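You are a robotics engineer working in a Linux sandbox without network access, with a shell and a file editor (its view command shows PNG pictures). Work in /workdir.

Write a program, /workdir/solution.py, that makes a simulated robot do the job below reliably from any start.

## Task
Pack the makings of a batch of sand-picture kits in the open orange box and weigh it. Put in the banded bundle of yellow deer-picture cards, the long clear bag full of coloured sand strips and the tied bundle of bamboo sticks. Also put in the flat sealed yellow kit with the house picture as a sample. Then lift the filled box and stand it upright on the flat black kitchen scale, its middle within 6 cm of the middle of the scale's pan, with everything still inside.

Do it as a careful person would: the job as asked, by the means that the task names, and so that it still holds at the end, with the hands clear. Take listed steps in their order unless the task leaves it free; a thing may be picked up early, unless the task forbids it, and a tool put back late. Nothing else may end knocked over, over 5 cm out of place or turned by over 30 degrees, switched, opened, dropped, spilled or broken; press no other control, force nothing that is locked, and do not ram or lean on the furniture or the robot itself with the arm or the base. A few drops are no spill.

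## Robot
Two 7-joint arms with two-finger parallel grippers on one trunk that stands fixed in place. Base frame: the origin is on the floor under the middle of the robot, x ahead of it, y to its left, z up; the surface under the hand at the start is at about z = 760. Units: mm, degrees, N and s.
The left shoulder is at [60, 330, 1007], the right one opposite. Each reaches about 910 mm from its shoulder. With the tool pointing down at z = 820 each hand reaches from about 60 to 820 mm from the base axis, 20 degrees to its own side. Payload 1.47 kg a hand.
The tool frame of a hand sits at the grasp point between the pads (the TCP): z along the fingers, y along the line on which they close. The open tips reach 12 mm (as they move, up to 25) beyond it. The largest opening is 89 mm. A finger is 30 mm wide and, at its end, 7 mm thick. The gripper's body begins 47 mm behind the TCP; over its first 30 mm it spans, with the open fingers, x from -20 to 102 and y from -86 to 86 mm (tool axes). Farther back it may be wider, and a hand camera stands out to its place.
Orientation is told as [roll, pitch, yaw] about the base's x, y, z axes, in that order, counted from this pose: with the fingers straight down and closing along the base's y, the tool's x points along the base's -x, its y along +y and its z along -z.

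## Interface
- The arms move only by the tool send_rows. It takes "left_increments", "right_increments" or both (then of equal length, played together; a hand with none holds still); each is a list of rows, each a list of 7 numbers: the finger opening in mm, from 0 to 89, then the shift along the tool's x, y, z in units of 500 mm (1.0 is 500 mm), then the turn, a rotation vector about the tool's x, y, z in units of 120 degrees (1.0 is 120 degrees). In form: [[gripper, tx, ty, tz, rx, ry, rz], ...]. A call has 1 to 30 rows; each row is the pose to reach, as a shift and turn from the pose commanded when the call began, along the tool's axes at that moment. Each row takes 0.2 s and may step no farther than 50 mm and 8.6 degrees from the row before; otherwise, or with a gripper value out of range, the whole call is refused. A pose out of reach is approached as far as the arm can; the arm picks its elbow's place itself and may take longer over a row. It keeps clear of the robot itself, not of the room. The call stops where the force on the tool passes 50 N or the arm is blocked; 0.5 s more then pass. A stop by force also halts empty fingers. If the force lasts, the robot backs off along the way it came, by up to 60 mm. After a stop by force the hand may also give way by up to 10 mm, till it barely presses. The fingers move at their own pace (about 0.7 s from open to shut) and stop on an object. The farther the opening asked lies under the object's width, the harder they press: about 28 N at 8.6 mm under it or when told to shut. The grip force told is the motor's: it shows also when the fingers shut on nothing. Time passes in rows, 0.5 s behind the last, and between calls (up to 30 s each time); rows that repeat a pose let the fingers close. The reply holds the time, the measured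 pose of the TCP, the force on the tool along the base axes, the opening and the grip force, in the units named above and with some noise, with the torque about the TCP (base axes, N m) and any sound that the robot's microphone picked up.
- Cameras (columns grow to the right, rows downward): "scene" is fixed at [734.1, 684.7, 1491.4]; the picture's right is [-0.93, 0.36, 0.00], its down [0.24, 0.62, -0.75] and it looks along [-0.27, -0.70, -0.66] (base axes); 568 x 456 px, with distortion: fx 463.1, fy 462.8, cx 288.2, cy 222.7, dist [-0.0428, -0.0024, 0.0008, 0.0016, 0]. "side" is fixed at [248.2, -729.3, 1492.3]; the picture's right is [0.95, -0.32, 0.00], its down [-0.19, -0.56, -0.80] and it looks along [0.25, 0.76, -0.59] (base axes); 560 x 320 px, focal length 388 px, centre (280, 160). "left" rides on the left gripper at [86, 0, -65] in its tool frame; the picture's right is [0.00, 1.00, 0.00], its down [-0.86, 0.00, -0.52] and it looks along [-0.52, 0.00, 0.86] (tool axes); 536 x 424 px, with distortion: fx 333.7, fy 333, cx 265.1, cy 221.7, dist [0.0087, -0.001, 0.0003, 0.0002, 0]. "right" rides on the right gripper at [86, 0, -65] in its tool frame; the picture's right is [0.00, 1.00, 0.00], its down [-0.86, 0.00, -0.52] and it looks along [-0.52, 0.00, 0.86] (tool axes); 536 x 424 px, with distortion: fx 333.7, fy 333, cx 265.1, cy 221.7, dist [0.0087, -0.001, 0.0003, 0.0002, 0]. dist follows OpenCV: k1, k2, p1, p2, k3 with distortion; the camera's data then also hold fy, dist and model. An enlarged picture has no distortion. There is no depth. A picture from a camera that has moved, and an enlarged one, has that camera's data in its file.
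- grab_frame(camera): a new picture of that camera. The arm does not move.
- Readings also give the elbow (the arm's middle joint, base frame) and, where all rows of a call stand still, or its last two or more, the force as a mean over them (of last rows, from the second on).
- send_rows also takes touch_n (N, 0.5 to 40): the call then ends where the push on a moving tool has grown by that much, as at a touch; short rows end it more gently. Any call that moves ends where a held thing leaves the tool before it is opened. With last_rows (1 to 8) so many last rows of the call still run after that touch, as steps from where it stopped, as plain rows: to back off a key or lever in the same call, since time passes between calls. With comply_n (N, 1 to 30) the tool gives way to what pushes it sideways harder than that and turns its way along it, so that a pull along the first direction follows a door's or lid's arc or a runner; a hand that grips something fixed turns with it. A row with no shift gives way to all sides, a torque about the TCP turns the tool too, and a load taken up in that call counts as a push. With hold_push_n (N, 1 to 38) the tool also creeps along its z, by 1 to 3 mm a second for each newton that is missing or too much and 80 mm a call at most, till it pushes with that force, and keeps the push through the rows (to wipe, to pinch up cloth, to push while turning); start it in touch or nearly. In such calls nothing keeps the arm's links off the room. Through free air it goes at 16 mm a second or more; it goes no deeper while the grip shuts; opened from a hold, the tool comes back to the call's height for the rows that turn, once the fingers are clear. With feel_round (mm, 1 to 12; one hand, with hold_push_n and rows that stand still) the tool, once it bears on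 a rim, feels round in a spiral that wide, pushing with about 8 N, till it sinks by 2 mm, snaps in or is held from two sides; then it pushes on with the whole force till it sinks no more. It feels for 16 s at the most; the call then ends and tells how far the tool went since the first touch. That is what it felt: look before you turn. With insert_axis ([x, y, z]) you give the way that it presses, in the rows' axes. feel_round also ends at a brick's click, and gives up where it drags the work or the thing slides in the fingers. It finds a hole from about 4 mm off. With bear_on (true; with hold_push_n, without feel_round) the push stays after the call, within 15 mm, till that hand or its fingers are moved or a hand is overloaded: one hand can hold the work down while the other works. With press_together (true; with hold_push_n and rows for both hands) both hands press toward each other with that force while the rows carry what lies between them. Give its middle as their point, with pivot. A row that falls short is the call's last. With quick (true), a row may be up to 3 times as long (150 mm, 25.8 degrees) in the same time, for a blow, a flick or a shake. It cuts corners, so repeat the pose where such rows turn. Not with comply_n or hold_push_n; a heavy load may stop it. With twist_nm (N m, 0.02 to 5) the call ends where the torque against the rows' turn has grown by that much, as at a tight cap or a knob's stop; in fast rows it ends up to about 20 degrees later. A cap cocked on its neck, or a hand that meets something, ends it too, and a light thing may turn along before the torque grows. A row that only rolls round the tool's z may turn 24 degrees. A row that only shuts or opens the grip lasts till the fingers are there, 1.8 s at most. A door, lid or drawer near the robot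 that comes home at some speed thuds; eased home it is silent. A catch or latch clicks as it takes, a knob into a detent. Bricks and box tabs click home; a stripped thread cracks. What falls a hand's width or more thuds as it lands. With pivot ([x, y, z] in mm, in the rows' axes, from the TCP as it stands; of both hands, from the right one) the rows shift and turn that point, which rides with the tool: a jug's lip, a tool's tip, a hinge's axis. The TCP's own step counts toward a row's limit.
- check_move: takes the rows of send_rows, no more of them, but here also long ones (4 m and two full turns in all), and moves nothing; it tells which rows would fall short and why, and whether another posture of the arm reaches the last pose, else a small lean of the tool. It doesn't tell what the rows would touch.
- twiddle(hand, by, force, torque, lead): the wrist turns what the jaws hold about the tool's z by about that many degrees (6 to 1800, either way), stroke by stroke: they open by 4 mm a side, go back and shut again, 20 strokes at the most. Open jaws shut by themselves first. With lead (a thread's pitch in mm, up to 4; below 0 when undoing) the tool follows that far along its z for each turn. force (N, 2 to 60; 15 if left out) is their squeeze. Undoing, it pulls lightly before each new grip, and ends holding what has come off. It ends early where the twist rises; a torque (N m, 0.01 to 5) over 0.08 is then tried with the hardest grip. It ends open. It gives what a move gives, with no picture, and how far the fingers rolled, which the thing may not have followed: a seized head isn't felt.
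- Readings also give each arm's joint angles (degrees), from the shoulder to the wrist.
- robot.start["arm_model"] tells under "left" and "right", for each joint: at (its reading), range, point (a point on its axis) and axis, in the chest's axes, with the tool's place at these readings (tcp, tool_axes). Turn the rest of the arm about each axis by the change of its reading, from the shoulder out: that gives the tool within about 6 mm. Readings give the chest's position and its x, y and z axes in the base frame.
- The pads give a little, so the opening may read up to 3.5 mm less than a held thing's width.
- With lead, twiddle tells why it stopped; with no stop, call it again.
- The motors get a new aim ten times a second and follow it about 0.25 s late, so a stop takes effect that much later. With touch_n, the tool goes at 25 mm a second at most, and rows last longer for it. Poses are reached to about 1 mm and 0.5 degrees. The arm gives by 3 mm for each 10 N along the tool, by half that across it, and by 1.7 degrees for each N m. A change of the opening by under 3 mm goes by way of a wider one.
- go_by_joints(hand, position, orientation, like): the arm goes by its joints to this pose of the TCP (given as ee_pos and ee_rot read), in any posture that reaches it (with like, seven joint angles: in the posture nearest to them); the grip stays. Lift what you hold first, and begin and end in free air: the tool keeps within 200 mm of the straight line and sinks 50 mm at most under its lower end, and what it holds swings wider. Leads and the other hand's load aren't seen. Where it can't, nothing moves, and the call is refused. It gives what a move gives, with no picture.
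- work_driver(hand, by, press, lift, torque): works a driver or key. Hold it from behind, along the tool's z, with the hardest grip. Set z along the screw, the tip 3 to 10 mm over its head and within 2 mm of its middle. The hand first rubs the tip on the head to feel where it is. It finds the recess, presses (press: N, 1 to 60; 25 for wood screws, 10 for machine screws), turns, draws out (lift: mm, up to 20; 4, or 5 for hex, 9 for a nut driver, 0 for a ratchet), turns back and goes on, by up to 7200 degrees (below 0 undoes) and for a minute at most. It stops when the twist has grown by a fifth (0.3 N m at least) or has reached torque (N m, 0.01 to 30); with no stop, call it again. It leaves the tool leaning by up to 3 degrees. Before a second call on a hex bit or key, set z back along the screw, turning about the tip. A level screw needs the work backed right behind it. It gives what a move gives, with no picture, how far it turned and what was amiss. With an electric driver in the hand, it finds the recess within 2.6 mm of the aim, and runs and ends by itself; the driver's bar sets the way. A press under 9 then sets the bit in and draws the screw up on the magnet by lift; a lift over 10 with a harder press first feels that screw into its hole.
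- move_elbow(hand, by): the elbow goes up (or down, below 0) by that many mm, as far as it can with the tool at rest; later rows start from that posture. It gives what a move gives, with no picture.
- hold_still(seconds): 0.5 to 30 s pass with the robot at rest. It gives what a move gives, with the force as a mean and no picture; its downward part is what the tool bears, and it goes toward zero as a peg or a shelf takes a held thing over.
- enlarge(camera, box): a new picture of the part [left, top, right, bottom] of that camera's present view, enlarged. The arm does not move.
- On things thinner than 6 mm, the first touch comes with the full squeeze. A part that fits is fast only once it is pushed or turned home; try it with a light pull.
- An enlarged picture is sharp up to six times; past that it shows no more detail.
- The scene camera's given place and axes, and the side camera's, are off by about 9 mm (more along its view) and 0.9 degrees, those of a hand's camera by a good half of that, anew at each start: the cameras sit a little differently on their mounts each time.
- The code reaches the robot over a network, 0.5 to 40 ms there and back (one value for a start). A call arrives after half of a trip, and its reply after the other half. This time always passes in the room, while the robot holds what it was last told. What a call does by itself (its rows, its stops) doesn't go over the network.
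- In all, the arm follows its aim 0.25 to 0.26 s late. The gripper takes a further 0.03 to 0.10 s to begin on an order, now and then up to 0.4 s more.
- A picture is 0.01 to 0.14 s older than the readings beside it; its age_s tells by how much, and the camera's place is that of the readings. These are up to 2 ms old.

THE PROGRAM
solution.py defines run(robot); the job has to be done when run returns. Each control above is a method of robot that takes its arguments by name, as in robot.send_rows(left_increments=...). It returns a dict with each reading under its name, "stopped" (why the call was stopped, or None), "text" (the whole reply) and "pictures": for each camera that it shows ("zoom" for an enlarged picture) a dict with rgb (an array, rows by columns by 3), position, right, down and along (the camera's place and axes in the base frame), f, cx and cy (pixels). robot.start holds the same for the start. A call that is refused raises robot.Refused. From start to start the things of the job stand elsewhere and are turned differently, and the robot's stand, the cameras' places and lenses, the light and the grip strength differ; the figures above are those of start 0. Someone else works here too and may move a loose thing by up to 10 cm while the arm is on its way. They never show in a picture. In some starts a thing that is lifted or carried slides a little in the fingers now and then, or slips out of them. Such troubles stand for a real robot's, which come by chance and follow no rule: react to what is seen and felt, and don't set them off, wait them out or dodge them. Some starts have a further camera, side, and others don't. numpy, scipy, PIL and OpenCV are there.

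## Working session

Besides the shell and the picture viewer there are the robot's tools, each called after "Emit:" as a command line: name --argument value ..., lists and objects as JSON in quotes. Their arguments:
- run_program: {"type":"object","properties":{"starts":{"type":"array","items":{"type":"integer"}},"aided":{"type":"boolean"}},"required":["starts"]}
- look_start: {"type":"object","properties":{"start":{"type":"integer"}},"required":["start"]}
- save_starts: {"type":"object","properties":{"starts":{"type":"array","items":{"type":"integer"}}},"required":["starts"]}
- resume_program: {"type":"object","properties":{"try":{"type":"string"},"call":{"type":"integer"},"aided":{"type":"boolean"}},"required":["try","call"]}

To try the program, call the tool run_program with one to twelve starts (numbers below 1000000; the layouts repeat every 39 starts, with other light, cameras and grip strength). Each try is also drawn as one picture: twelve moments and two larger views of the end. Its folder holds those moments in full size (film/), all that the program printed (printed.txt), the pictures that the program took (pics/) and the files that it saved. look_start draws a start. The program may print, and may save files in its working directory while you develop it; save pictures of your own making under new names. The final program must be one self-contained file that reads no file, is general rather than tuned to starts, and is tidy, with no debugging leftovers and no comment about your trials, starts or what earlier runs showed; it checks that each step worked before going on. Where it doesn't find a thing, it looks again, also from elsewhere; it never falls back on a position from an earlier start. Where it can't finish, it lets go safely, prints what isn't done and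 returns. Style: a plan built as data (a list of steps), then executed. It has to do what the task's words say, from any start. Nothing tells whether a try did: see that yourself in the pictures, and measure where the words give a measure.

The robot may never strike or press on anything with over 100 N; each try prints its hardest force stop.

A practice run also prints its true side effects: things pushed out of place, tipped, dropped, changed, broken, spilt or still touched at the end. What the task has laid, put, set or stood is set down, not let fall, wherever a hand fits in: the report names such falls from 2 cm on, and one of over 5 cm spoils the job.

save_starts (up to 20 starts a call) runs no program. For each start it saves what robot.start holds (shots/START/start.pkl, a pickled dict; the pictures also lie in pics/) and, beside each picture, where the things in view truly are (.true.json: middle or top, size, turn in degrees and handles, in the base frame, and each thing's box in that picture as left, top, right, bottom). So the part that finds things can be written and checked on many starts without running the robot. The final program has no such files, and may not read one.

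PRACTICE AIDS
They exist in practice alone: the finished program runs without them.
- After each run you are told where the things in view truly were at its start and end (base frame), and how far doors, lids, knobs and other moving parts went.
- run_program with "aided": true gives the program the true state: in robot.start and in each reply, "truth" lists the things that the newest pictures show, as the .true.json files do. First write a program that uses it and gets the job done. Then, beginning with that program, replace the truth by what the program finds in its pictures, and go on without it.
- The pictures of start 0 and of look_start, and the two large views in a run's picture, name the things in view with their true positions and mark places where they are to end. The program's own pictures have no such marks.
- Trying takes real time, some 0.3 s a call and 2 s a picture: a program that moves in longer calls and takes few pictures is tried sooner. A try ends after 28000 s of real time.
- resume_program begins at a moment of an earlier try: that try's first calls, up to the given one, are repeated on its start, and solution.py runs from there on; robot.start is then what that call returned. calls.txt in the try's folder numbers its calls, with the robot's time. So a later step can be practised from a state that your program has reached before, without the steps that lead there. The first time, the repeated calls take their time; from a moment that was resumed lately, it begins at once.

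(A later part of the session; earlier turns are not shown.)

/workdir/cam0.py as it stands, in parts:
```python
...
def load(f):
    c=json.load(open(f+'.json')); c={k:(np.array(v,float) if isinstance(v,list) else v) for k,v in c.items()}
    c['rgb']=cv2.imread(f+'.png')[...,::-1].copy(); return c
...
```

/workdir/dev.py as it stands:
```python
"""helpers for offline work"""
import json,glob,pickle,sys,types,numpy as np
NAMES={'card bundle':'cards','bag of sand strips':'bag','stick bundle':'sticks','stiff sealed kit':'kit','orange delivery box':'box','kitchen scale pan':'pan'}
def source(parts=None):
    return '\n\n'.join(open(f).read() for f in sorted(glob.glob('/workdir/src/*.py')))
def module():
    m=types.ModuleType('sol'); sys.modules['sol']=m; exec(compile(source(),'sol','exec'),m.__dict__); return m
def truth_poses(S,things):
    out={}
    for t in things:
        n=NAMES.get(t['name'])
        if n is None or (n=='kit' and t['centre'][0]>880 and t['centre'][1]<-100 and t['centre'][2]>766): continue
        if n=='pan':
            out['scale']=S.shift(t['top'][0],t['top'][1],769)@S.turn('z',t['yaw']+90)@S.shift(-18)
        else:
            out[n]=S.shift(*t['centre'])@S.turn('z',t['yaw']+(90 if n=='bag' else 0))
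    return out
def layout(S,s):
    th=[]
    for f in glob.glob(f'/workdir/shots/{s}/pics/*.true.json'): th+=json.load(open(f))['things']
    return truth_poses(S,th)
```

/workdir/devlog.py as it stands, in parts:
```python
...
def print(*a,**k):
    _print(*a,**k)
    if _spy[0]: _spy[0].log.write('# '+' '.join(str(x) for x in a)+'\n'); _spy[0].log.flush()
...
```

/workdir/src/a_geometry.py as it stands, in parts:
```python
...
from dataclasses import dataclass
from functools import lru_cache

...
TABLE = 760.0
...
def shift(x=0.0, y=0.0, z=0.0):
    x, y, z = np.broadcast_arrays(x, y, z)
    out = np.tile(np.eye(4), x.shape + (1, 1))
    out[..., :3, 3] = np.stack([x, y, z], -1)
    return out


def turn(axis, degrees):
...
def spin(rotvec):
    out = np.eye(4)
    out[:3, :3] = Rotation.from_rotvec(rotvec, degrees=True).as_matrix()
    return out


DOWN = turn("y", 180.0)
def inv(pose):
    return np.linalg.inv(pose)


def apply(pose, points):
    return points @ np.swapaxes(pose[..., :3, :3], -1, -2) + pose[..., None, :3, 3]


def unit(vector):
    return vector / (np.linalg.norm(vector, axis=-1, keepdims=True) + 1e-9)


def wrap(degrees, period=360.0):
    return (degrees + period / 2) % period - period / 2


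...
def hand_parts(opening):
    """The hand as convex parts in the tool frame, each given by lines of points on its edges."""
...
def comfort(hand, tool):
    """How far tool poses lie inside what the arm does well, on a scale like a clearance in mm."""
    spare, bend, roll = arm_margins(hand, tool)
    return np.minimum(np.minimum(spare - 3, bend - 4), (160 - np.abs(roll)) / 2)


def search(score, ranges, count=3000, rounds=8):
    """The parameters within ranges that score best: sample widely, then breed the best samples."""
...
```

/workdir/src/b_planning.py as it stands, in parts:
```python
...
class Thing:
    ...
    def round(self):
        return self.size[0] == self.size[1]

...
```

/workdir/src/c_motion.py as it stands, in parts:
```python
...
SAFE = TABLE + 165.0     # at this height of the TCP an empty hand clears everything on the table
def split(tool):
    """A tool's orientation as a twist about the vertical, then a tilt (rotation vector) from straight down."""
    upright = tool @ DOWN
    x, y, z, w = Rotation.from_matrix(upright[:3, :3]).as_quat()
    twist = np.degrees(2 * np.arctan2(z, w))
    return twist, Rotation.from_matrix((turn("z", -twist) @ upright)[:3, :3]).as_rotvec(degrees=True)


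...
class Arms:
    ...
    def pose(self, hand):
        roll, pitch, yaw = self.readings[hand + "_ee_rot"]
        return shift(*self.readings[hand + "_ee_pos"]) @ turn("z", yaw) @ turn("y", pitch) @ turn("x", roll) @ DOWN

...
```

Emit:
run_program --starts '[0,1,5,13,17,20,23,27,29,32]' --aided true

```text
start 0: the program ran to its end; ended at 89 s after 47 calls; force stops 0; side effects: none; picture: runs/014_start0/film.png
truly, at the start (base frame, mm): card bundle middle [384.0, -177.0, 770.0], turned 28.0 degrees; orange delivery box middle [711.0, 66.0, 815.0], turned -8.0 degrees; bag of sand strips middle [351.0, 45.0, 772.0], turned -4.0 degrees; stick bundle middle [794.0, 278.0, 792.0], turned 36.0 degrees; stiff sealed kit middle [462.0, 237.0, 764.0], turned 46.0 degrees; kitchen scale pan top [668.0, -290.0, 778.0], turned -90.0 degrees
truly, at the end (base frame, mm): card bundle middle [384.0, -177.0, 770.0], turned 28.0 degrees; orange delivery box middle [711.0, 66.0, 815.0], turned -8.0 degrees; bag of sand strips middle [351.0, 45.0, 772.0], turned -4.0 degrees; stick bundle middle [794.0, 278.0, 792.0], turned 36.0 degrees; stiff sealed kit middle [462.0, 237.0, 764.0], turned 46.0 degrees; kitchen scale pan top [668.0, -290.0, 778.0], turned -90.0 degrees; kitchen scale tare button middle [564.0, -345.0, 779.0], slid to -0.0 (shut 0.0, open 2.0); kitchen scale middle [650.0, -290.0, 769.0], turned -90.0 degrees; olive towel middle [745.0, -551.0, 781.0], its own corners [[737.0, -551.0, 763.0], [706.0, -646.0, 763.0], [824.0, -621.0, 780.0], [694.0, -417.0, 763.0]], 33% lying open; stiff sealed kit middle [917.0, -226.0, 768.0], turned 0.0 degrees; cream tub middle [925.0, -204.0, 796.0], turned -90.0 degrees; charging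 lead middle [917.0, -327.0, 765.0]
truly, parts that move: kitchen scale tare button slides from 0 (shut) to 2 (open) mm: -0 at the start, -0 to -0 on the way, -0 at the end; top stock drawer slides from 0 (shut) to 475 (open) mm: 0 at the start, 0 to 0 on the way, 0 at the end

start 1: the program ran to its end; ended at 92 s after 42 calls; force stops 0; side effects: none; picture: runs/014_start1/film.png
truly, at the start (base frame, mm): card bundle middle [478.0, -407.0, 770.0], turned 1.0 degrees; orange delivery box middle [790.0, 40.0, 815.0], turned -90.0 degrees; bag of sand strips middle [508.0, 52.0, 772.0], turned 17.0 degrees; stick bundle middle [746.0, 227.0, 792.0], turned 9.0 degrees; stiff sealed kit middle [505.0, 421.0, 764.0], turned -84.0 degrees; kitchen scale pan top [768.0, -240.0, 778.0], turned -90.0 degrees
truly, at the end (base frame, mm): card bundle middle [478.0, -407.0, 770.0], turned 1.0 degrees; orange delivery box middle [790.0, 40.0, 815.0], turned -90.0 degrees; bag of sand strips middle [564.0, 125.0, 772.0], turned 22.0 degrees; stick bundle middle [746.0, 227.0, 792.0], turned 9.0 degrees; stiff sealed kit middle [505.0, 421.0, 764.0], turned -84.0 degrees; kitchen scale pan top [768.0, -240.0, 778.0], turned -90.0 degrees; kitchen scale tare button middle [664.0, -295.0, 779.0], slid to -0.0 (shut 0.0, open 2.0); kitchen scale middle [750.0, -240.0, 769.0], turned -90.0 degrees; olive towel middle [845.0, -501.0, 781.0], its own corners [[837.0, -501.0, 763.0], [806.0, -596.0, 763.0], [924.0, -571.0, 780.0], [794.0, -367.0, 763.0]], 33% lying open; charging lead middle [1017.0, -277.0, 765.0]; stiff sealed kit middle [1017.0, -176.0, 768.0], turned 0.0 degrees; cream tub middle [1025.0, -154.0, 796.0], turned -90.0 degrees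; power bank middle [934.0, -471.0, 768.0], turned -90.0 degrees
truly, parts that move: kitchen scale tare button slides from 0 (shut) to 2 (open) mm: -0 at the start, -0 to -0 on the way, -0 at the end

start 5: the program ran to its end; ended at 88 s after 44 calls; force stops 0; side effects: none; picture: runs/014_start5/film.png
truly, at the start (base frame, mm): card bundle middle [446.0, -387.0, 770.0], turned 114.0 degrees; orange delivery box middle [755.0, -5.0, 815.0], turned -89.0 degrees; bag of sand strips middle [599.0, -34.0, 772.0], turned -4.0 degrees; stick bundle middle [616.0, 177.0, 792.0], turned 143.0 degrees; stiff sealed kit middle [444.0, 144.0, 764.0], turned -92.0 degrees; kitchen scale pan top [718.0, -290.0, 778.0], turned -90.0 degrees
truly, at the end (base frame, mm): card bundle middle [446.0, -387.0, 770.0], turned 114.0 degrees; orange delivery box middle [755.0, -5.0, 815.0], turned -89.0 degrees; bag of sand strips middle [599.0, -34.0, 772.0], turned -4.0 degrees; stick bundle middle [616.0, 177.0, 792.0], turned 143.0 degrees; stiff sealed kit middle [444.0, 144.0, 764.0], turned -92.0 degrees; kitchen scale pan top [718.0, -290.0, 778.0], turned -90.0 degrees; kitchen scale middle [700.0, -290.0, 769.0], turned -90.0 degrees; kitchen scale tare button middle [614.0, -345.0, 779.0], slid to -0.0 (shut 0.0, open 2.0); cream tub middle [975.0, -204.0, 796.0], turned -90.0 degrees; stiff sealed kit middle [967.0, -226.0, 768.0], turned 0.0 degrees; olive towel middle [795.0, -551.0, 781.0], its own corners [[787.0, -551.0, 763.0], [756.0, -646.0, 763.0], [874.0, -621.0, 780.0], [744.0, -417.0, 763.0]], 33% lying open; charging lead middle [967.0, -327.0, 765.0]
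truly, parts that move: kitchen scale tare button slides from 0 (shut) to 2 (open) mm: -0 at the start, -0 to -0 on the way, -0 at the end

start 13: the program ran to its end; ended at 70 s after 34 calls; force stops 0; side effects: none; picture: runs/014_start13/film.png
truly, at the start (base frame, mm): card bundle middle [460.0, -300.0, 770.0], turned -22.0 degrees; orange delivery box middle [790.0, 40.0, 815.0], turned -90.0 degrees; bag of sand strips middle [471.0, -82.0, 772.0], turned 1.0 degrees; stick bundle middle [731.0, 289.0, 792.0], turned -148.0 degrees; stiff sealed kit middle [596.0, 150.0, 764.0], turned -40.0 degrees; kitchen scale pan top [768.0, -240.0, 778.0], turned -90.0 degrees; kitchen scale tare button middle [664.0, -295.0, 779.0], slid to -0.0 (shut 0.0, open 2.0)
truly, at the end (base frame, mm): card bundle middle [460.0, -300.0, 770.0], turned -22.0 degrees; orange delivery box middle [790.0, 40.0, 815.0], turned -90.0 degrees; bag of sand strips middle [471.0, -82.0, 772.0], turned 1.0 degrees; stick bundle middle [731.0, 289.0, 792.0], turned -148.0 degrees; stiff sealed kit middle [596.0, 150.0, 764.0], turned -40.0 degrees; kitchen scale pan top [768.0, -240.0, 778.0], turned -90.0 degrees; kitchen scale tare button middle [664.0, -295.0, 779.0], slid to -0.0 (shut 0.0, open 2.0); kitchen scale middle [750.0, -240.0, 769.0], turned -90.0 degrees; olive towel middle [845.0, -501.0, 781.0], its own corners [[837.0, -501.0, 763.0], [806.0, -596.0, 763.0], [924.0, -571.0, 780.0], [794.0, -367.0, 763.0]], 33% lying open; charging lead middle [1017.0, -277.0, 765.0]; stiff sealed kit middle [1017.0, -176.0, 768.0], turned 0.0 degrees; cream tub middle [1025.0, -154.0, 796.0], turned -90.0 degrees; power bank middle [934.0, -471.0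, 768.0], turned -90.0 degrees
truly, parts that move: kitchen scale tare button slides from 0 (shut) to 2 (open) mm: -0 at the start, -0 to -0 on the way, -0 at the end
cards the left arm fell short

start 17: the program ran to its end; ended at 106 s after 50 calls; force stops 0; side effects: none; picture: runs/014_start17/film.png
truly, at the start (base frame, mm): card bundle middle [347.0, -204.0, 770.0], turned -64.0 degrees; orange delivery box middle [648.0, -61.0, 815.0], turned -93.0 degrees; bag of sand strips middle [419.0, 20.0, 772.0], turned 11.0 degrees; stick bundle middle [587.0, 182.0, 792.0], turned 101.0 degrees; stiff sealed kit middle [460.0, 356.0, 764.0], turned 34.0 degrees; kitchen scale pan top [668.0, -290.0, 778.0], turned -90.0 degrees; kitchen scale tare button middle [564.0, -345.0, 779.0], slid to -0.0 (shut 0.0, open 2.0); kitchen scale middle [650.0, -290.0, 769.0], turned -90.0 degrees
truly, at the end (base frame, mm): card bundle middle [379.0, -253.0, 770.0], turned -65.0 degrees; orange delivery box middle [648.0, -61.0, 815.0], turned -93.0 degrees; bag of sand strips middle [419.0, 20.0, 772.0], turned 11.0 degrees; stick bundle middle [587.0, 182.0, 792.0], turned 101.0 degrees; stiff sealed kit middle [460.0, 356.0, 764.0], turned 34.0 degrees; kitchen scale pan top [668.0, -290.0, 778.0], turned -90.0 degrees; kitchen scale tare button middle [564.0, -345.0, 779.0], slid to -0.0 (shut 0.0, open 2.0); kitchen scale middle [650.0, -290.0, 769.0], turned -90.0 degrees; olive towel middle [745.0, -550.0, 781.0], its own corners [[737.0, -551.0, 763.0], [706.0, -645.0, 763.0], [824.0, -621.0, 780.0], [695.0, -417.0, 763.0]], 33% lying open; small usb plug middle [496.0, 727.0, 763.0], turned -30.0 degrees; stiff sealed kit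 middle [917.0, -226.0, 768.0], turned 0.0 degrees; cream tub middle [925.0, -204.0, 796.0], turned -90.0 degrees; charging lead middle [917.0, -327.0, 765.0]
truly, parts that move: kitchen scale tare button slides from 0 (shut) to 2 (open) mm: -0 at the start, -0 to -0 on the way, -0 at the end

start 20: the program ran to its end; ended at 110 s after 52 calls; force stops 0; side effects: none; picture: runs/014_start20/film.png
truly, at the start (base frame, mm): card bundle middle [407.0, -318.0, 770.0], turned -164.0 degrees; orange delivery box middle [712.0, -20.0, 815.0], turned 171.0 degrees; bag of sand strips middle [431.0, 86.0, 772.0], turned -156.0 degrees; stick bundle middle [637.0, 278.0, 792.0], turned -5.0 degrees; stiff sealed kit middle [509.0, 237.0, 764.0], turned 1.0 degrees; kitchen scale pan top [718.0, -240.0, 778.0], turned -90.0 degrees
truly, at the end (base frame, mm): card bundle middle [407.0, -318.0, 770.0], turned -164.0 degrees; orange delivery box middle [712.0, -20.0, 815.0], turned 171.0 degrees; bag of sand strips middle [431.0, 86.0, 772.0], turned -156.0 degrees; stick bundle middle [637.0, 278.0, 792.0], turned -5.0 degrees; stiff sealed kit middle [509.0, 237.0, 764.0], turned 1.0 degrees; kitchen scale pan top [718.0, -240.0, 778.0], turned -90.0 degrees; kitchen scale tare button middle [614.0, -295.0, 779.0], slid to -0.0 (shut 0.0, open 2.0); kitchen scale middle [700.0, -240.0, 769.0], turned -90.0 degrees; olive towel middle [795.0, -501.0, 781.0], its own corners [[787.0, -501.0, 763.0], [756.0, -596.0, 763.0], [874.0, -571.0, 780.0], [744.0, -367.0, 763.0]], 33% lying open; power bank middle [884.0, -471.0, 768.0], turned -90.0 degrees; charging lead middle [967.0, -277.0, 765.0]; stiff sealed kit middle [967.0, -176.0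, 768.0], turned 0.0 degrees; cream tub middle [975.0, -154.0, 796.0], turned -90.0 degrees; marker pen middle [655.0, -600.0, 769.0], turned -78.0 degrees
truly, parts that move: kitchen scale tare button slides from 0 (shut) to 2 (open) mm: -0 at the start, -0 to -0 on the way, -0 at the end

start 23: the program ran to its end; ended at 92 s after 47 calls; force stops 0; side effects: none; picture: runs/014_start23/film.png
truly, at the start (base frame, mm): card bundle middle [400.0, -240.0, 770.0], turned 120.0 degrees; orange delivery box middle [738.0, 144.0, 815.0], turned -93.0 degrees; bag of sand strips middle [482.0, 37.0, 772.0], turned 157.0 degrees; stick bundle middle [768.0, 338.0, 792.0], turned 122.0 degrees; stiff sealed kit middle [517.0, 393.0, 764.0], turned 45.0 degrees; kitchen scale pan top [718.0, -190.0, 778.0], turned -90.0 degrees; kitchen scale tare button middle [614.0, -245.0, 779.0], slid to -0.0 (shut 0.0, open 2.0)
truly, at the end (base frame, mm): card bundle middle [400.0, -240.0, 770.0], turned 120.0 degrees; orange delivery box middle [738.0, 144.0, 815.0], turned -93.0 degrees; bag of sand strips middle [482.0, 37.0, 772.0], turned 157.0 degrees; stick bundle middle [768.0, 338.0, 792.0], turned 122.0 degrees; stiff sealed kit middle [517.0, 393.0, 764.0], turned 45.0 degrees; kitchen scale pan top [718.0, -190.0, 778.0], turned -90.0 degrees; kitchen scale tare button middle [614.0, -245.0, 779.0], slid to -0.0 (shut 0.0, open 2.0); kitchen scale middle [700.0, -190.0, 769.0], turned -90.0 degrees; olive towel middle [795.0, -451.0, 781.0], its own corners [[787.0, -451.0, 763.0], [756.0, -546.0, 763.0], [874.0, -521.0, 780.0], [745.0, -317.0, 763.0]], 33% lying open; power bank middle [884.0, -421.0, 768.0], turned -90.0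 degrees; charging lead middle [967.0, -227.0, 765.0]; stiff sealed kit middle [967.0, -126.0, 768.0], turned 0.0 degrees; cream tub middle [975.0, -104.0, 796.0], turned -90.0 degrees; marker pen middle [655.0, -550.0, 769.0], turned -78.0 degrees
truly, parts that move: kitchen scale tare button slides from 0 (shut) to 2 (open) mm: -0 at the start, -0 to -0 on the way, -0 at the end

start 27: the program ran to its end; ended at 77 s after 40 calls; force stops 0; side effects: none; picture: runs/014_start27/film.png
truly, at the start (base frame, mm): card bundle middle [455.0, -244.0, 770.0], turned -83.0 degrees; orange delivery box middle [790.0, 40.0, 815.0], turned -90.0 degrees; bag of sand strips middle [469.0, -19.0, 772.0], turned 92.0 degrees; stick bundle middle [865.0, 254.0, 792.0], turned -23.0 degrees; stiff sealed kit middle [572.0, 233.0, 764.0], turned 42.0 degrees; kitchen scale pan top [768.0, -240.0, 778.0], turned -90.0 degrees; kitchen scale tare button middle [664.0, -295.0, 779.0], slid to -0.0 (shut 0.0, open 2.0)
truly, at the end (base frame, mm): card bundle middle [455.0, -244.0, 770.0], turned -83.0 degrees; orange delivery box middle [790.0, 40.0, 815.0], turned -90.0 degrees; bag of sand strips middle [469.0, -19.0, 772.0], turned 92.0 degrees; stick bundle middle [865.0, 254.0, 792.0], turned -23.0 degrees; stiff sealed kit middle [572.0, 233.0, 764.0], turned 42.0 degrees; kitchen scale pan top [768.0, -240.0, 778.0], turned -90.0 degrees; kitchen scale tare button middle [664.0, -295.0, 779.0], slid to -0.0 (shut 0.0, open 2.0); kitchen scale middle [750.0, -240.0, 769.0], turned -90.0 degrees; olive towel middle [845.0, -501.0, 781.0], its own corners [[837.0, -501.0, 763.0], [806.0, -596.0, 763.0], [924.0, -571.0, 780.0], [794.0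, -367.0, 763.0]], 33% lying open; charging lead middle [1017.0, -277.0, 765.0]; stiff sealed kit middle [1017.0, -176.0, 768.0], turned 0.0 degrees; cream tub middle [1025.0, -154.0, 796.0], turned -90.0 degrees; power bank middle [934.0, -471.0, 768.0], turned -90.0 degrees
truly, parts that move: kitchen scale tare button slides from 0 (shut) to 2 (open) mm: -0 at the start, -0 to -0 on the way, -0 at the end

start 29: the program ran to its end; ended at 99 s after 49 calls; force stops 0; side effects: none; picture: runs/014_start29/film.png
truly, at the start (base frame, mm): card bundle middle [510.0, -130.0, 770.0], turned -62.0 degrees; orange delivery box middle [727.0, 18.0, 815.0], turned 111.0 degrees; bag of sand strips middle [477.0, 44.0, 772.0], turned -95.0 degrees; stick bundle middle [827.0, 309.0, 792.0], turned 164.0 degrees; stiff sealed kit middle [451.0, 315.0, 764.0], turned 73.0 degrees; kitchen scale pan top [718.0, -240.0, 778.0], turned -90.0 degrees
truly, at the end (base frame, mm): card bundle middle [510.0, -130.0, 770.0], turned -62.0 degrees; orange delivery box middle [727.0, 18.0, 815.0], turned 111.0 degrees; bag of sand strips middle [477.0, 44.0, 772.0], turned -95.0 degrees; stick bundle middle [827.0, 309.0, 792.0], turned 164.0 degrees; stiff sealed kit middle [451.0, 315.0, 764.0], turned 73.0 degrees; kitchen scale pan top [718.0, -240.0, 778.0], turned -90.0 degrees; kitchen scale tare button middle [614.0, -295.0, 779.0], slid to -0.0 (shut 0.0, open 2.0); kitchen scale middle [700.0, -240.0, 769.0], turned -90.0 degrees; olive towel middle [795.0, -500.0, 781.0], its own corners [[787.0, -501.0, 763.0], [756.0, -595.0, 763.0], [874.0, -571.0, 780.0], [745.0, -367.0, 763.0]], 33% lying open; power bank middle [884.0, -470.0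, 768.0], turned -90.0 degrees; charging lead middle [967.0, -277.0, 765.0]; stiff sealed kit middle [967.0, -176.0, 768.0], turned 0.0 degrees; cream tub middle [975.0, -154.0, 796.0], turned -90.0 degrees; marker pen middle [655.0, -600.0, 769.0], turned -78.0 degrees
truly, parts that move: kitchen scale tare button slides from 0 (shut) to 2 (open) mm: -0 at the start, -0 to -0 on the way, -0 at the end

start 32: the program ran to its end; ended at 98 s after 44 calls; force stops 0; side effects: none; picture: runs/014_start32/film.png
truly, at the start (base frame, mm): card bundle middle [538.0, -210.0, 770.0], turned 121.0 degrees; orange delivery box middle [790.0, -10.0, 815.0], turned -90.0 degrees; bag of sand strips middle [520.0, -55.0, 772.0], turned 61.0 degrees; stick bundle middle [721.0, 184.0, 792.0], turned -147.0 degrees; stiff sealed kit middle [571.0, 125.0, 764.0], turned -167.0 degrees; kitchen scale pan top [768.0, -290.0, 778.0], turned -90.0 degrees
truly, at the end (base frame, mm): card bundle middle [538.0, -210.0, 770.0], turned 121.0 degrees; orange delivery box middle [790.0, -10.0, 815.0], turned -90.0 degrees; bag of sand strips middle [520.0, -55.0, 772.0], turned 61.0 degrees; stick bundle middle [721.0, 184.0, 792.0], turned -147.0 degrees; stiff sealed kit middle [571.0, 125.0, 764.0], turned -167.0 degrees; kitchen scale pan top [768.0, -290.0, 778.0], turned -90.0 degrees; kitchen scale tare button middle [664.0, -345.0, 779.0], slid to -0.0 (shut 0.0, open 2.0); kitchen scale middle [750.0, -290.0, 769.0], turned -90.0 degrees; olive towel middle [845.0, -551.0, 781.0], its own corners [[837.0, -551.0, 763.0], [806.0, -646.0, 763.0], [924.0, -621.0, 780.0], [794.0, -417.0, 763.0]], 33% lying open; stiff sealed kit middle [1017.0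, -226.0, 768.0], turned 0.0 degrees; charging lead middle [1017.0, -327.0, 765.0]; cream tub middle [1025.0, -204.0, 796.0], turned -90.0 degrees
truly, parts that move: kitchen scale tare button slides from 0 (shut) to 2 (open) mm: -0 at the start, -0 to -0 on the way, -0 at the end
```

```bash
cd /workdir && ls runs | tail -12 && ls runs/014_start0/pics | grep png | tr '\n' ' ' && python3 -c "
import pickle
print([(s['n'],s['cam'],s.get('tag')) for s in pickle.load(open('runs/014_start0/shots.pkl','rb'))])
"; grep -n "fell short\|STOP" runs/014_start13/log.txt | cut -c1-200; sed -n 20,32p runs/014_start13/log.txt | cut -c1-200; grep -h ">>" runs/014_start1/log.txt runs/014_start17/log.txt | cut -c1-260 | grep -v "^[0-9] "
```

```text
013_start14
013_start15
014_start0
014_start1
014_start13
014_start17
014_start20
014_start23
014_start27
014_start29
014_start32
014_start5
000_left.png 000_right.png 000_scene.png 000_side.png 004_left.png 006_left.png 009_left.png 011_left.png 016_right.png 019_right.png 021_right.png 024_right.png 028_left.png 030_left.png 033_left.png 034_right.png 036_left.png 039_left.png 043_left.png 045_left.png 049_left.png 051_left.png 054_left.png 055_right.png 059_right.png [(3, 'left', None), (5, 'left', None), (7, 'left', None), (9, 'left', None), (13, 'right', None), (15, 'right', None), (17, 'right', None), (19, 'right', None), (22, 'left', 'inspect cards'), (24, 'left', 'hover cards'), (26, 'left', 'box'), (27, 'right', 'watch'), (29, 'left', 'inspect bag'), (31, 'left', 'hover bag'), (34, 'left', 'inspect sticks'), (36, 'left', 'hover sticks'), (39, 'left', 'inspect kit'), (41, 'left', 'hover kit'), (43, 'left', 'box'), (44, 'right', 'watch'), (47, 'right', 'scale')]
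20 send_ t39.8 r n11 [652.2,-251.7,1182.9] [-12.4,-21.3,82.8] F[0.3,0.2,0.1] w88.8 f0.1 q[45,55,-112,65,90,116,78]
21 send_ t44.1 l n22 [397.8,-131.3,1004.8] [0.1,19.6,138.7] F[0.8,1.0,0.1] w88.6 f0.0 q[8,7,48,110,-14,45,23] | left hand out of reach, approached as far as the arm can: row 18 (row 18: the arm would 
22 send_ t46.9 l n10 [469.1,-30.1,987.3] [0.0,24.4,91.8] F[-0.1,1.0,-0.9] w88.6 f0.1 q[-8,5,44,115,21,48,-65]
23 grab_ left
24 send_ t50.9 l n17 [471.4,-51.8,830.4] [-0.2,-30.7,90.9] F[0.5,0.0,-0.3] w88.6 f0.0 q[32,50,29,70,-37,93,-23]
25 grab_ left
26 send_ t53.4 l n10 [470.1,-53.2,970.5] [0.4,-30.2,91.0] F[0.5,-1.1,0.5] w88.6 f0.0 q[36,45,29,55,-35,110,-30]
27 send_ t56.9 l n14 [703.4,331.1,1011.0] [-0.4,24.0,122.9] F[0.5,-0.3,0.1] w88.6 f0.1 q[-28,26,28,83,9,61,-64]
28 grab_ left
29 send_ t59.4 l n10 [728.4,293.4,873.0] [0.1,31.2,123.0] F[0.8,0.1,-0.7] w50.8 f0.1 q[-29,39,32,92,12,38,-71]
30 grab_ left
31 send_ t61.6 l n8 [728.1,293.1,1001.2] [-0.3,31.3,123.0] F[-0.1,0.2,-0.2] w89.0 f0.1 q[-29,30,33,83,12,53,-65]
32 send_ t65.1 l n14 [329.1,479.3,1079.1] [-0.4,0.4,60.1] F[-0.5,0.1,0.0] w89.0 f0.1 q[-50,-34,15,128,9,85,-158]
32 send_ t73.1 l n17 [499.8,79.4,830.2] [0.0,-33.3,107.3] F[-0.1,-0.4,0.2] w88.7 f0.1 q[174,-63,-109,82,-62,109,-3] >> bag[551,108,772]y22t0
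33 grab_ left >> bag[554,112,772]y22t0
34 send_ t76.2 l n10 [499.0,81.2,972.3] [-0.1,-32.5,106.7] F[-0.3,0.2,0.1] w88.7 f0.1 q[175,-62,-91,71,-66,129,-6] >> bag[564,125,772]y22t0
24 send_ t50.2 r n11 [348.9,-208.1,825.0] [0.1,16.4,116.4] F[0.0,0.0,-0.5] w88.8 f0.1 q[-8,-18,41,158,-7,36,101] >> cards[379,-253,770]y-65t0
```

```bash
cd /workdir && cat > data.py <<'EOF'
import json,glob,pickle,numpy as np,cv2,os
def pic(f):
    c=json.load(open(f+'.json')); c['rgb']=cv2.imread(f+'.png')[...,::-1].copy(); return c
def shots(run):
    ss=pickle.load(open(f'/workdir/runs/{run}/shots.pkl','rb'))
    fs=[f[:-4] for f in sorted(glob.glob(f'/workdir/runs/{run}/pics/*.png')) if not os.path.basename(f).startswith('000')]
    assert len(fs)==len(ss),(run,len(fs),len(ss))
    for s,f in zip(ss,fs): s['pic']=pic(f); s['file']=f
    return ss
def true_pose(S,T,n):
    if n not in T: return None
    c,yaw,tilt,_=T[n]
    if n=='scale': return S.shift(c[0],c[1],769)@S.turn('z',yaw+90)@S.shift(-18)
    return S.shift(*c)@S.turn('z',yaw+(90 if n=='bag' else 0))
RUNS=sorted(os.path.basename(d) for d in glob.glob('/workdir/runs/014_*'))+['009_start9']
EOF
cat > src/d_camera.py <<'EOF'
# ---------------------------------------------------------------- cameras

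CAMERA_AT = np.array([86.0, 0.0, -65.0])
CAMERA_SLANT = 31.2


def view_pose(hand, target, reach, twist=None, slant=0.0, towards=0.0):
    """A tool pose whose camera sees a point from this far, as near as may be to the wished direction.

    The view is slanted from the vertical by slant, towards the compass direction towards.
    """
    wished = slant * np.array([np.cos(np.radians(towards)), np.sin(np.radians(towards))])
    aim = inv(shift(*CAMERA_AT) @ turn("y", -CAMERA_SLANT + 7) @ shift(z=reach))

    def tools(p):
        lean = turn("y", -p[:, 0]) @ turn("x", p[:, 1])
        return shift(*target) @ lean @ turn("z", p[:, 2]) @ DOWN @ aim

    def score(p):
        tool = tools(p)
        margin = np.minimum(comfort(hand, tool), tool[:, 2, 3] - SAFE + 20)
        tilt = np.degrees(np.arccos(np.clip(-tool[:, 2, 2], -1, 1)))
        value = np.minimum(margin, 20) - 0.2 * np.linalg.norm(p[:, :2] - wished, axis=-1) - 0.3 * np.maximum(tilt - 32, 0)
        return value if twist is None else value - 0.05 * np.abs(wrap(p[:, 2] - twist))

    return tools(search(score, [(-60, 60), (-60, 60), (-180, 180)], 1500, 6)[0][None])[0]


class View:
    """A picture, freed of distortion and colour cast, with the pose of its camera (z along the view)."""

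    def __init__(self, picture):
        self.told = np.eye(4)
        self.told[:3] = np.column_stack([picture[key] for key in ("right", "down", "along", "position")])
        self.pose = self.told
        self.focal = picture["f"]
        self.centre = np.array([picture["cx"], picture["cy"]])
        lens = np.array([[self.focal, 0, self.centre[0]], [0, picture.get("fy", self.focal), self.centre[1]], [0, 0, 1]])
        ideal = lens.copy()
        ideal[1, 1] = self.focal
        rgb = np.asarray(picture["rgb"], np.uint8)
        self.shape = rgb.shape[:2]
        maps = cv2.initUndistortRectifyMap(lens, np.array(picture.get("dist", [0.0] * 5), float), None, ideal,
                                           self.shape[::-1], cv2.CV_32FC1)
        self.rgb = cv2.remap(rgb, *maps, cv2.INTER_CUBIC, borderMode=cv2.BORDER_REPLICATE).astype(np.float32)
        self.clear = np.zeros(self.shape, np.uint8)
        self.clear[3:-3, 3:-3] = 1

    @property
    def eye(self):
        return self.pose[:3, 3]

    def project(self, points):
        local = (points - self.eye) @ self.pose[:3, :3]
        return self.centre + self.focal * local[..., :2] / np.maximum(local[..., 2:], 10.0)

    def slopes(self, pixels):
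        flat = (np.asarray(pixels, float) - self.centre) / self.focal
        return np.concatenate([flat, np.ones_like(flat[..., :1])], -1)

    def at_height(self, pixels, height):
        rays = self.slopes(pixels) @ self.pose[:3, :3].T
        return self.eye + rays * (height - self.eye[2]) / np.minimum(rays[..., 2:], -0.02)

    def silhouette(self, points):
        mask = np.zeros(self.shape, np.uint8)
        pixels = np.clip(self.project(points), -5000, 5000)
        return cv2.fillConvexPoly(mask, cv2.convexHull(np.round(pixels).astype(np.int32)), 1)

    def hide(self, parts):
        """Mark what these convex parts, given by points, may cover."""
        for points in parts:
            ahead = points[(points - self.eye) @ self.pose[:3, 2] > 25]
            if len(ahead) > 2:
                self.clear[cv2.dilate(self.silhouette(ahead), np.ones((21, 21))) > 0] = 0

    def flatten(self, image, plane, half, step):
        """The image as it falls on a plane: rows run along the plane's y and columns along its x."""
        x, y = np.meshgrid(*(np.arange(-h, h + step / 2, step) for h in half))
        points = apply(plane, np.stack([x, y, 0 * x], -1))
        pixels = self.project(points).astype(np.float32)
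        return cv2.remap(image, pixels[..., 0], pixels[..., 1], cv2.INTER_LINEAR), points


def matches(first, second, step=1.25, half=11, reach=14):
    """Pixels at which two views show the same small patch near the table."""
    middle = (first.at_height(first.centre, TABLE) + second.at_height(second.centre, TABLE)) / 2
    flats, usable = [], True
    for view in (first, second):
        grey, points = view.flatten(view.rgb.mean(-1), shift(*middle), (380, 380), step)
        flats.append(grey)
        usable = usable & (view.flatten(view.clear, shift(*middle), (380, 380), step)[0] > 0)
    room = 2 * (half + reach) + 1
    usable = cv2.erode(usable.astype(np.uint8), np.ones((room, room)), borderValue=0)
    spots = cv2.goodFeaturesToTrack(cv2.GaussianBlur(flats[0], (0, 0), 1.0), 150, 0.005, 8, mask=usable, blockSize=7)
    pairs = []
    for x, y in ([] if spots is None else spots[:, 0].astype(int)):
        patch = flats[0][y - half:y + half + 1, x - half:x + half + 1]
        around = flats[1][y - half - reach:y + half + reach + 1, x - half - reach:x + half + reach + 1]
        likeness = cv2.matchTemplate(around, patch, cv2.TM_CCOEFF_NORMED)
        _, best, _, (u, v) = cv2.minMaxLoc(likeness)
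        if best < 0.85 or not 0 < min(u, v) <= max(u, v) < 2 * reach:
            continue
        peak = likeness[v - 1:v + 2, u - 1:u + 2]
        slope = np.array([peak[1, 2] - peak[1, 0], peak[2, 1] - peak[0, 1]]) / 2
        cross = (peak[2, 2] + peak[0, 0] - peak[0, 2] - peak[2, 0]) / 4
        bend = np.array([[peak[1, 2] + peak[1, 0] - 2 * best, cross], [cross, peak[2, 1] + peak[0, 1] - 2 * best]])
        if np.linalg.eigvalsh(bend).max() < -0.015:
            moved = np.append(np.array([u, v]) - reach - np.linalg.solve(bend, slope), 0) * step
            pairs.append([first.project(points[y, x]), second.project(points[y, x] + moved)])
    return np.array(pairs).reshape(-1, 2, 2)


def calibrate(views):
    """How a hand's camera really sits on its mount: so that rays to the same patch meet."""
    ends = [[], []]
    for i, first in enumerate(views):
        for second in views[i + 1:]:
            pairs = matches(first, second)
            for side, view in enumerate((first, second)):
                ends[side] += [(view.told, slope) for slope in view.slopes(pairs[:, side])]
    if len(ends[0]) < 40:
        return None
    ends = [[np.array(part) for part in zip(*side)] for side in ends]

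    def mount(p):
        return shift(*p[:3]) @ spin(p[3:])

    def misses(p):
        eyes, rays = [], []
        for told, slopes in ends:
            poses = told @ mount(p)
            eyes.append(poses[:, :3, 3])
            rays.append(np.einsum("nij,nj->ni", poses[:, :3, :3], slopes))
        gaps = np.sum((eyes[1] - eyes[0]) * unit(np.cross(*rays)), -1)
        return np.concatenate([gaps, 0.4 * p / [4, 4, 4, 0.5, 0.5, 0.5]])

    p = np.zeros(6)
    for scale in (3.0, 1.0, 0.4):
        fit = least_squares(misses, p, loss="cauchy", f_scale=scale, x_scale=[1, 1, 1, 0.1, 0.1, 0.1])
        p = fit.x
    calibrate.info = (len(ends[0][0]), np.median(np.abs(fit.fun)).round(2), p.round(2), (0.3*np.sqrt(np.diag(np.linalg.inv(fit.jac.T@fit.jac)))).round(2))
    return mount(p)
EOF
rm src/d_vision.py
cat > t_cal.py <<'EOF'
import dev,data,numpy as np,time,pickle
S=dev.module(); np.set_printoptions(suppress=True,linewidth=200)
def view(s,mount=None):
    v=S.View(s['pic']); h=s['cam']
    if h in S.HANDS:
        r=s['read']; roll,pitch,yaw=r[h+'_ee_rot']
        T=S.shift(*r[h+'_ee_pos'])@S.turn('z',yaw)@S.turn('y',pitch)@S.turn('x',roll)@S.DOWN
        v.hide([S.apply(T,p) for p in S.hand_parts(r[h+'_grip_width'])[:4]])
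    if mount is not None: v.pose=v.told@mount
    return v
if __name__=='__main__':
    M={}
    for run in data.RUNS:
        ss=data.shots(run)
        for h in S.HANDS:
            t=time.time()
            vs=[view(s) for s in ss if s['cam']==h][:4]
            M[run,h]=S.calibrate(vs); print(run,h,*S.calibrate.info,round(time.time()-t,1))
    pickle.dump(M,open('mounts.pkl','wb'))
EOF
OMP_NUM_THREADS=1 python3 t_cal.py
```

```text
014_start0 left 202 0.16 [-3.26 -7.12 -1.06 -0.18  0.21  0.09] [0.23 0.56 3.2  0.04 0.03 0.03] 0.6
014_start0 right 329 0.1 [ -2.88   1.04 -13.27   0.36  -0.17  -0.4 ] [0.16 1.05 6.85 0.02 0.02 0.02] 0.5
014_start1 left 221 0.11 [-1.1  -3.44  0.88 -0.17  0.25  0.06] [0.1  0.48 3.17 0.02 0.01 0.04] 0.5
014_start1 right 147 0.17 [ 1.8  -6.92 62.79 -0.    0.55 -0.12] [0.09 0.99 6.92 0.03 0.01 0.03] 0.5
014_start13 left 241 0.15 [ 1.55  3.33 -1.67  0.17 -0.09  0.1 ] [0.28 0.52 3.72 0.02 0.03 0.04] 0.5
014_start13 right 79 0.06 [ 0.36  4.95 -0.63 -0.56 -0.77  1.44] [0.13 0.44 3.11 0.02 0.03 0.06] 0.5
014_start17 left 261 0.17 [ 1.97 -3.42 -3.16 -0.32 -0.08 -0.03] [0.15 0.98 6.75 0.02 0.02 0.04] 0.5
014_start17 right 333 0.13 [-0.84 -4.94 -1.39  0.09  0.01 -0.14] [0.14 0.51 3.32 0.02 0.02 0.02] 0.5
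014_start20 left 262 0.13 [  3.89   1.05 -35.66   0.02  -0.24  -0.06] [0.26 1.12 8.3  0.03 0.02 0.07] 0.5
014_start20 right 279 0.12 [-1.78  4.83  2.9  -0.01 -0.05 -0.15] [0.2  0.66 4.59 0.02 0.02 0.02] 0.5
014_start23 left 231 0.12 [-3.61  5.61 -1.89  0.01  0.15  0.8 ] [0.05 0.55 4.09 0.01 0.01 0.03] 0.5
014_start23 right 340 0.19 [ 0.61  1.48  0.12 -0.08  0.08 -0.07] [0.04 0.49 2.83 0.03 0.01 0.02] 0.5
014_start27 left 192 0.1 [ 0.73 -2.23 38.1  -0.74  0.36  0.01] [0.5  0.96 6.23 0.04 0.05 0.06] 0.5
014_start27 right 345 0.13 [-1.51 -1.52  0.47 -0.04  0.28  0.37] [0.08 0.35 2.53 0.02 0.01 0.02] 0.5
014_start29 left 284 0.11 [ 0.82  1.44  6.79 -0.02  0.46  0.35] [0.23 0.38 2.75 0.01 0.02 0.02] 0.5
014_start29 right 364 0.14 [ 0.59 -2.55 -3.07  0.2   0.4  -0.15] [0.1  0.88 5.91 0.02 0.01 0.02] 0.5
014_start32 left 228 0.13 [ 1.68 -0.48 -0.43 -0.44 -0.97  0.09] [0.25 0.49 3.   0.03 0.03 0.03] 0.5
014_start32 right 426 0.13 [-0.05  3.79 -0.76 -0.08 -0.05 -0.  ] [0.11 0.44 2.95 0.02 0.01 0.02] 0.5
014_start5 left 228 0.15 [-2.71 -2.45  0.36 -0.07 -0.1  -0.01] [0.09 0.46 2.96 0.02 0.01 0.03] 0.5
014_start5 right 279 0.16 [ 0.26 -3.11  0.19  0.29 -0.21  0.11] [0.08 0.44 2.8  0.02 0.01 0.02] 0.5
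009_start9 left 204 0.13 [ 0.62  2.79 -2.36  0.53 -0.23  0.14] [0.39 0.54 4.27 0.03 0.04 0.05] 0.6
009_start9 right 307 0.12 [1.15 1.13 1.54 0.32 0.46 0.28] [0.11 0.41 2.56 0.02 0.01 0.02] 0.6
```

```bash
cd /workdir && python3 - <<'EOF'
s=open('src/d_camera.py').read()
a=s.index('def calibrate(views):')
s=s[:a]+'''def softened(misses, scale):
    """Residuals that grow only slowly beyond the scale, so that outliers weigh little."""
    return np.sign(misses) * np.sqrt(np.log1p((misses / scale) ** 2))


def calibrate(views):
    """How a hand's camera really sits on its mount, or None if the views have too little in common.

    Rays to the same patch have to meet, and for a patch of bare table they meet at the table's height.
    """
    ends, bare = [[], []], []
    for i, first in enumerate(views):
        for second in views[i + 1:]:
            pairs = matches(first, second)
            bare += [first.bare_table[round(y), round(x)] for x, y in pairs[:, 0]]
            for side, view in enumerate((first, second)):
                ends[side] += [(view.told, slope) for slope in view.slopes(pairs[:, side])]
    if len(bare) < 40:
        return None
    ends = [[np.array(part) for part in zip(*side)] for side in ends]

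    def mount(p):
        return shift(*p[:3]) @ spin(p[3:])

    def misses(p, scale):
        eyes, rays = [], []
        for told, slopes in ends:
            poses = told @ mount(p)
            eyes.append(poses[:, :3, 3])
            rays.append(np.einsum("nij,nj->ni", poses[:, :3, :3], slopes))
        gaps = np.sum((eyes[1] - eyes[0]) * unit(np.cross(*rays)), -1)
        spots = [eye + ray * (TABLE - eye[:, 2:]) / ray[:, 2:] for eye, ray in zip(eyes, rays)]
        apart = (spots[1] - spots[0])[bare, :2].ravel()
        misses.apart=apart
        return np.concatenate([softened(gaps, scale), softened(apart, 1.5 * scale), p / [4, 4, 4, 0.5, 0.5, 0.5]])

    p = np.zeros(6)
    for scale in (3.0, 1.0, 0.4):
        fit = least_squares(misses, p, args=(scale,), x_scale=[1, 1, 1, 0.1, 0.1, 0.1])
        p = fit.x
    calibrate.info = (len(bare), sum(bare), np.median(np.abs(misses.apart)).round(2), p.round(2), (0.7*np.sqrt(np.diag(np.linalg.inv(fit.jac.T@fit.jac)))).round(2))
    return mount(p)
'''
s=s.replace('''        self.rgb = cv2.remap(rgb, *maps, cv2.INTER_CUBIC, borderMode=cv2.BORDER_REPLICATE).astype(np.float32)
''','''        rgb = cv2.remap(rgb, *maps, cv2.INTER_CUBIC, borderMode=cv2.BORDER_REPLICATE).astype(np.float32)
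        self.rgb = rgb * (200 / table_colour(rgb))
        self.hue, self.saturation, self.value = cv2.split(cv2.cvtColor(cv2.GaussianBlur(self.rgb, (0, 0), 0.7), cv2.COLOR_RGB2HSV))
''')
s=s.replace('''class View:''','''def table_colour(rgb):
    """The colour of the near-white table top in a picture."""
    pixels = cv2.blur(rgb, (3, 3))[::4, ::4].reshape(-1, 3)
    pale = pixels[(pixels.min(-1) > 0.78 * pixels.max(-1)) & (pixels.max(-1) < 252) & (pixels.max(-1) > 70)]
    if len(pale) < 300:
        return np.full(3, 200.0, np.float32)
    brightness = pale.sum(-1)
    return np.median(pale[brightness >= np.median(brightness)], 0)


class View:''')
s=s.replace('''    def project(self''','''    @cached_property
    def bare_table(self):
        pale = ((self.saturation < 0.14) & (self.value > 90)).astype(np.float32)
        return cv2.blur(pale, (19, 19)) > 0.93

    def project(self''')
open('src/d_camera.py','w').write(s)
s=open('src/a_geometry.py').read().replace('from functools import lru_cache','from functools import cached_property, lru_cache')
open('src/a_geometry.py','w').write(s)
EOF
OMP_NUM_THREADS=1 python3 t_cal.py
```

```text
014_start0 left 206 22 0.19 [-3.25 -6.57 -4.66 -0.17  0.21  0.11] [0.14 0.23 0.5  0.02 0.02 0.02] 0.8
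014_start0 right 327 36 0.1 [-2.74 -0.33 -4.23  0.34 -0.2  -0.38] [0.11 0.14 0.41 0.01 0.01 0.02] 0.7
014_start1 left 224 53 0.44 [-1.04 -3.5   0.67 -0.18  0.25  0.06] [0.07 0.17 0.41 0.02 0.01 0.02] 0.6
014_start1 right 148 52 0.45 [ 1.4   4.33 -0.36  0.37  0.68 -0.45] [0.05 0.1  0.5  0.01 0.01 0.02] 0.6
014_start13 left 245 52 0.22 [ 1.66  1.93  8.88  0.17 -0.08  0.03] [0.18 0.1  0.32 0.01 0.02 0.02] 0.6
014_start13 right 80 21 0.32 [ 0.5   5.24 -2.14 -0.95 -0.14  0.06] [0.06 0.13 0.9  0.01 0.02 0.05] 0.6
014_start17 left 257 28 0.3 [ 1.98 -4.61  5.14 -0.33 -0.06 -0.07] [0.11 0.17 0.48 0.02 0.01 0.02] 0.7
014_start17 right 336 22 0.34 [-0.78 -3.74 -8.84  0.11  0.02 -0.17] [0.1  0.15 0.61 0.01 0.01 0.01] 0.6
014_start20 left 262 28 0.18 [ 4.56 -2.3  -9.38  0.05 -0.26 -0.25] [0.16 0.17 0.42 0.02 0.02 0.02] 0.6
014_start20 right 280 40 0.33 [-1.68  4.18  7.16 -0.02 -0.06 -0.15] [0.16 0.12 0.47 0.01 0.02 0.01] 0.7
014_start23 left 228 43 1.02 [-3.6   5.63 -2.1   0.02  0.13  0.83] [0.04 0.1  0.7  0.01 0.01 0.02] 0.8
014_start23 right 336 36 0.46 [ 0.6   0.09  8.84 -0.11  0.07 -0.06] [0.02 0.16 0.54 0.02 0.   0.01] 0.7
014_start27 left 190 34 0.51 [ 0.13  2.17  4.67 -0.72  0.37  0.1 ] [0.24 0.18 0.57 0.02 0.03 0.03] 0.7
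014_start27 right 340 52 0.17 [-1.51 -2.01  4.46 -0.04  0.27  0.37] [0.06 0.11 0.37 0.01 0.01 0.01] 0.6
014_start29 left 286 36 0.34 [ 0.32  3.57 -9.46 -0.01  0.47  0.44] [0.15 0.1  0.42 0.01 0.02 0.02] 0.7
014_start29 right 363 39 0.39 [ 0.64 -2.03 -6.08  0.22  0.4  -0.17] [0.05 0.15 0.59 0.01 0.01 0.01] 0.7
014_start32 left 230 46 0.43 [-2.04  3.79 -5.24 -0.03 -0.59  0.35] [0.15 0.13 0.39 0.01 0.02 0.02] 0.7
014_start32 right 425 39 0.23 [-0.16  2.51  8.19 -0.1  -0.05  0.04] [0.08 0.13 0.49 0.01 0.01 0.01] 0.7
014_start5 left 231 35 0.21 [-2.66 -3.26  6.11 -0.07 -0.09 -0.04] [0.07 0.17 0.39 0.02 0.01 0.02] 0.7
014_start5 right 276 40 0.44 [  0.41  -1.24 -12.53   0.32  -0.21   0.1 ] [0.06 0.15 0.52 0.01 0.01 0.01] 0.6
009_start9 left 206 22 0.14 [ 0.78  2.1   3.4   0.54 -0.24  0.1 ] [0.25 0.15 0.49 0.02 0.03 0.03] 1.1
009_start9 right 308 23 0.22 [ 1.14  2.07 -4.67  0.33  0.46  0.29] [0.09 0.14 0.56 0.01 0.01 0.01] 1.1
```

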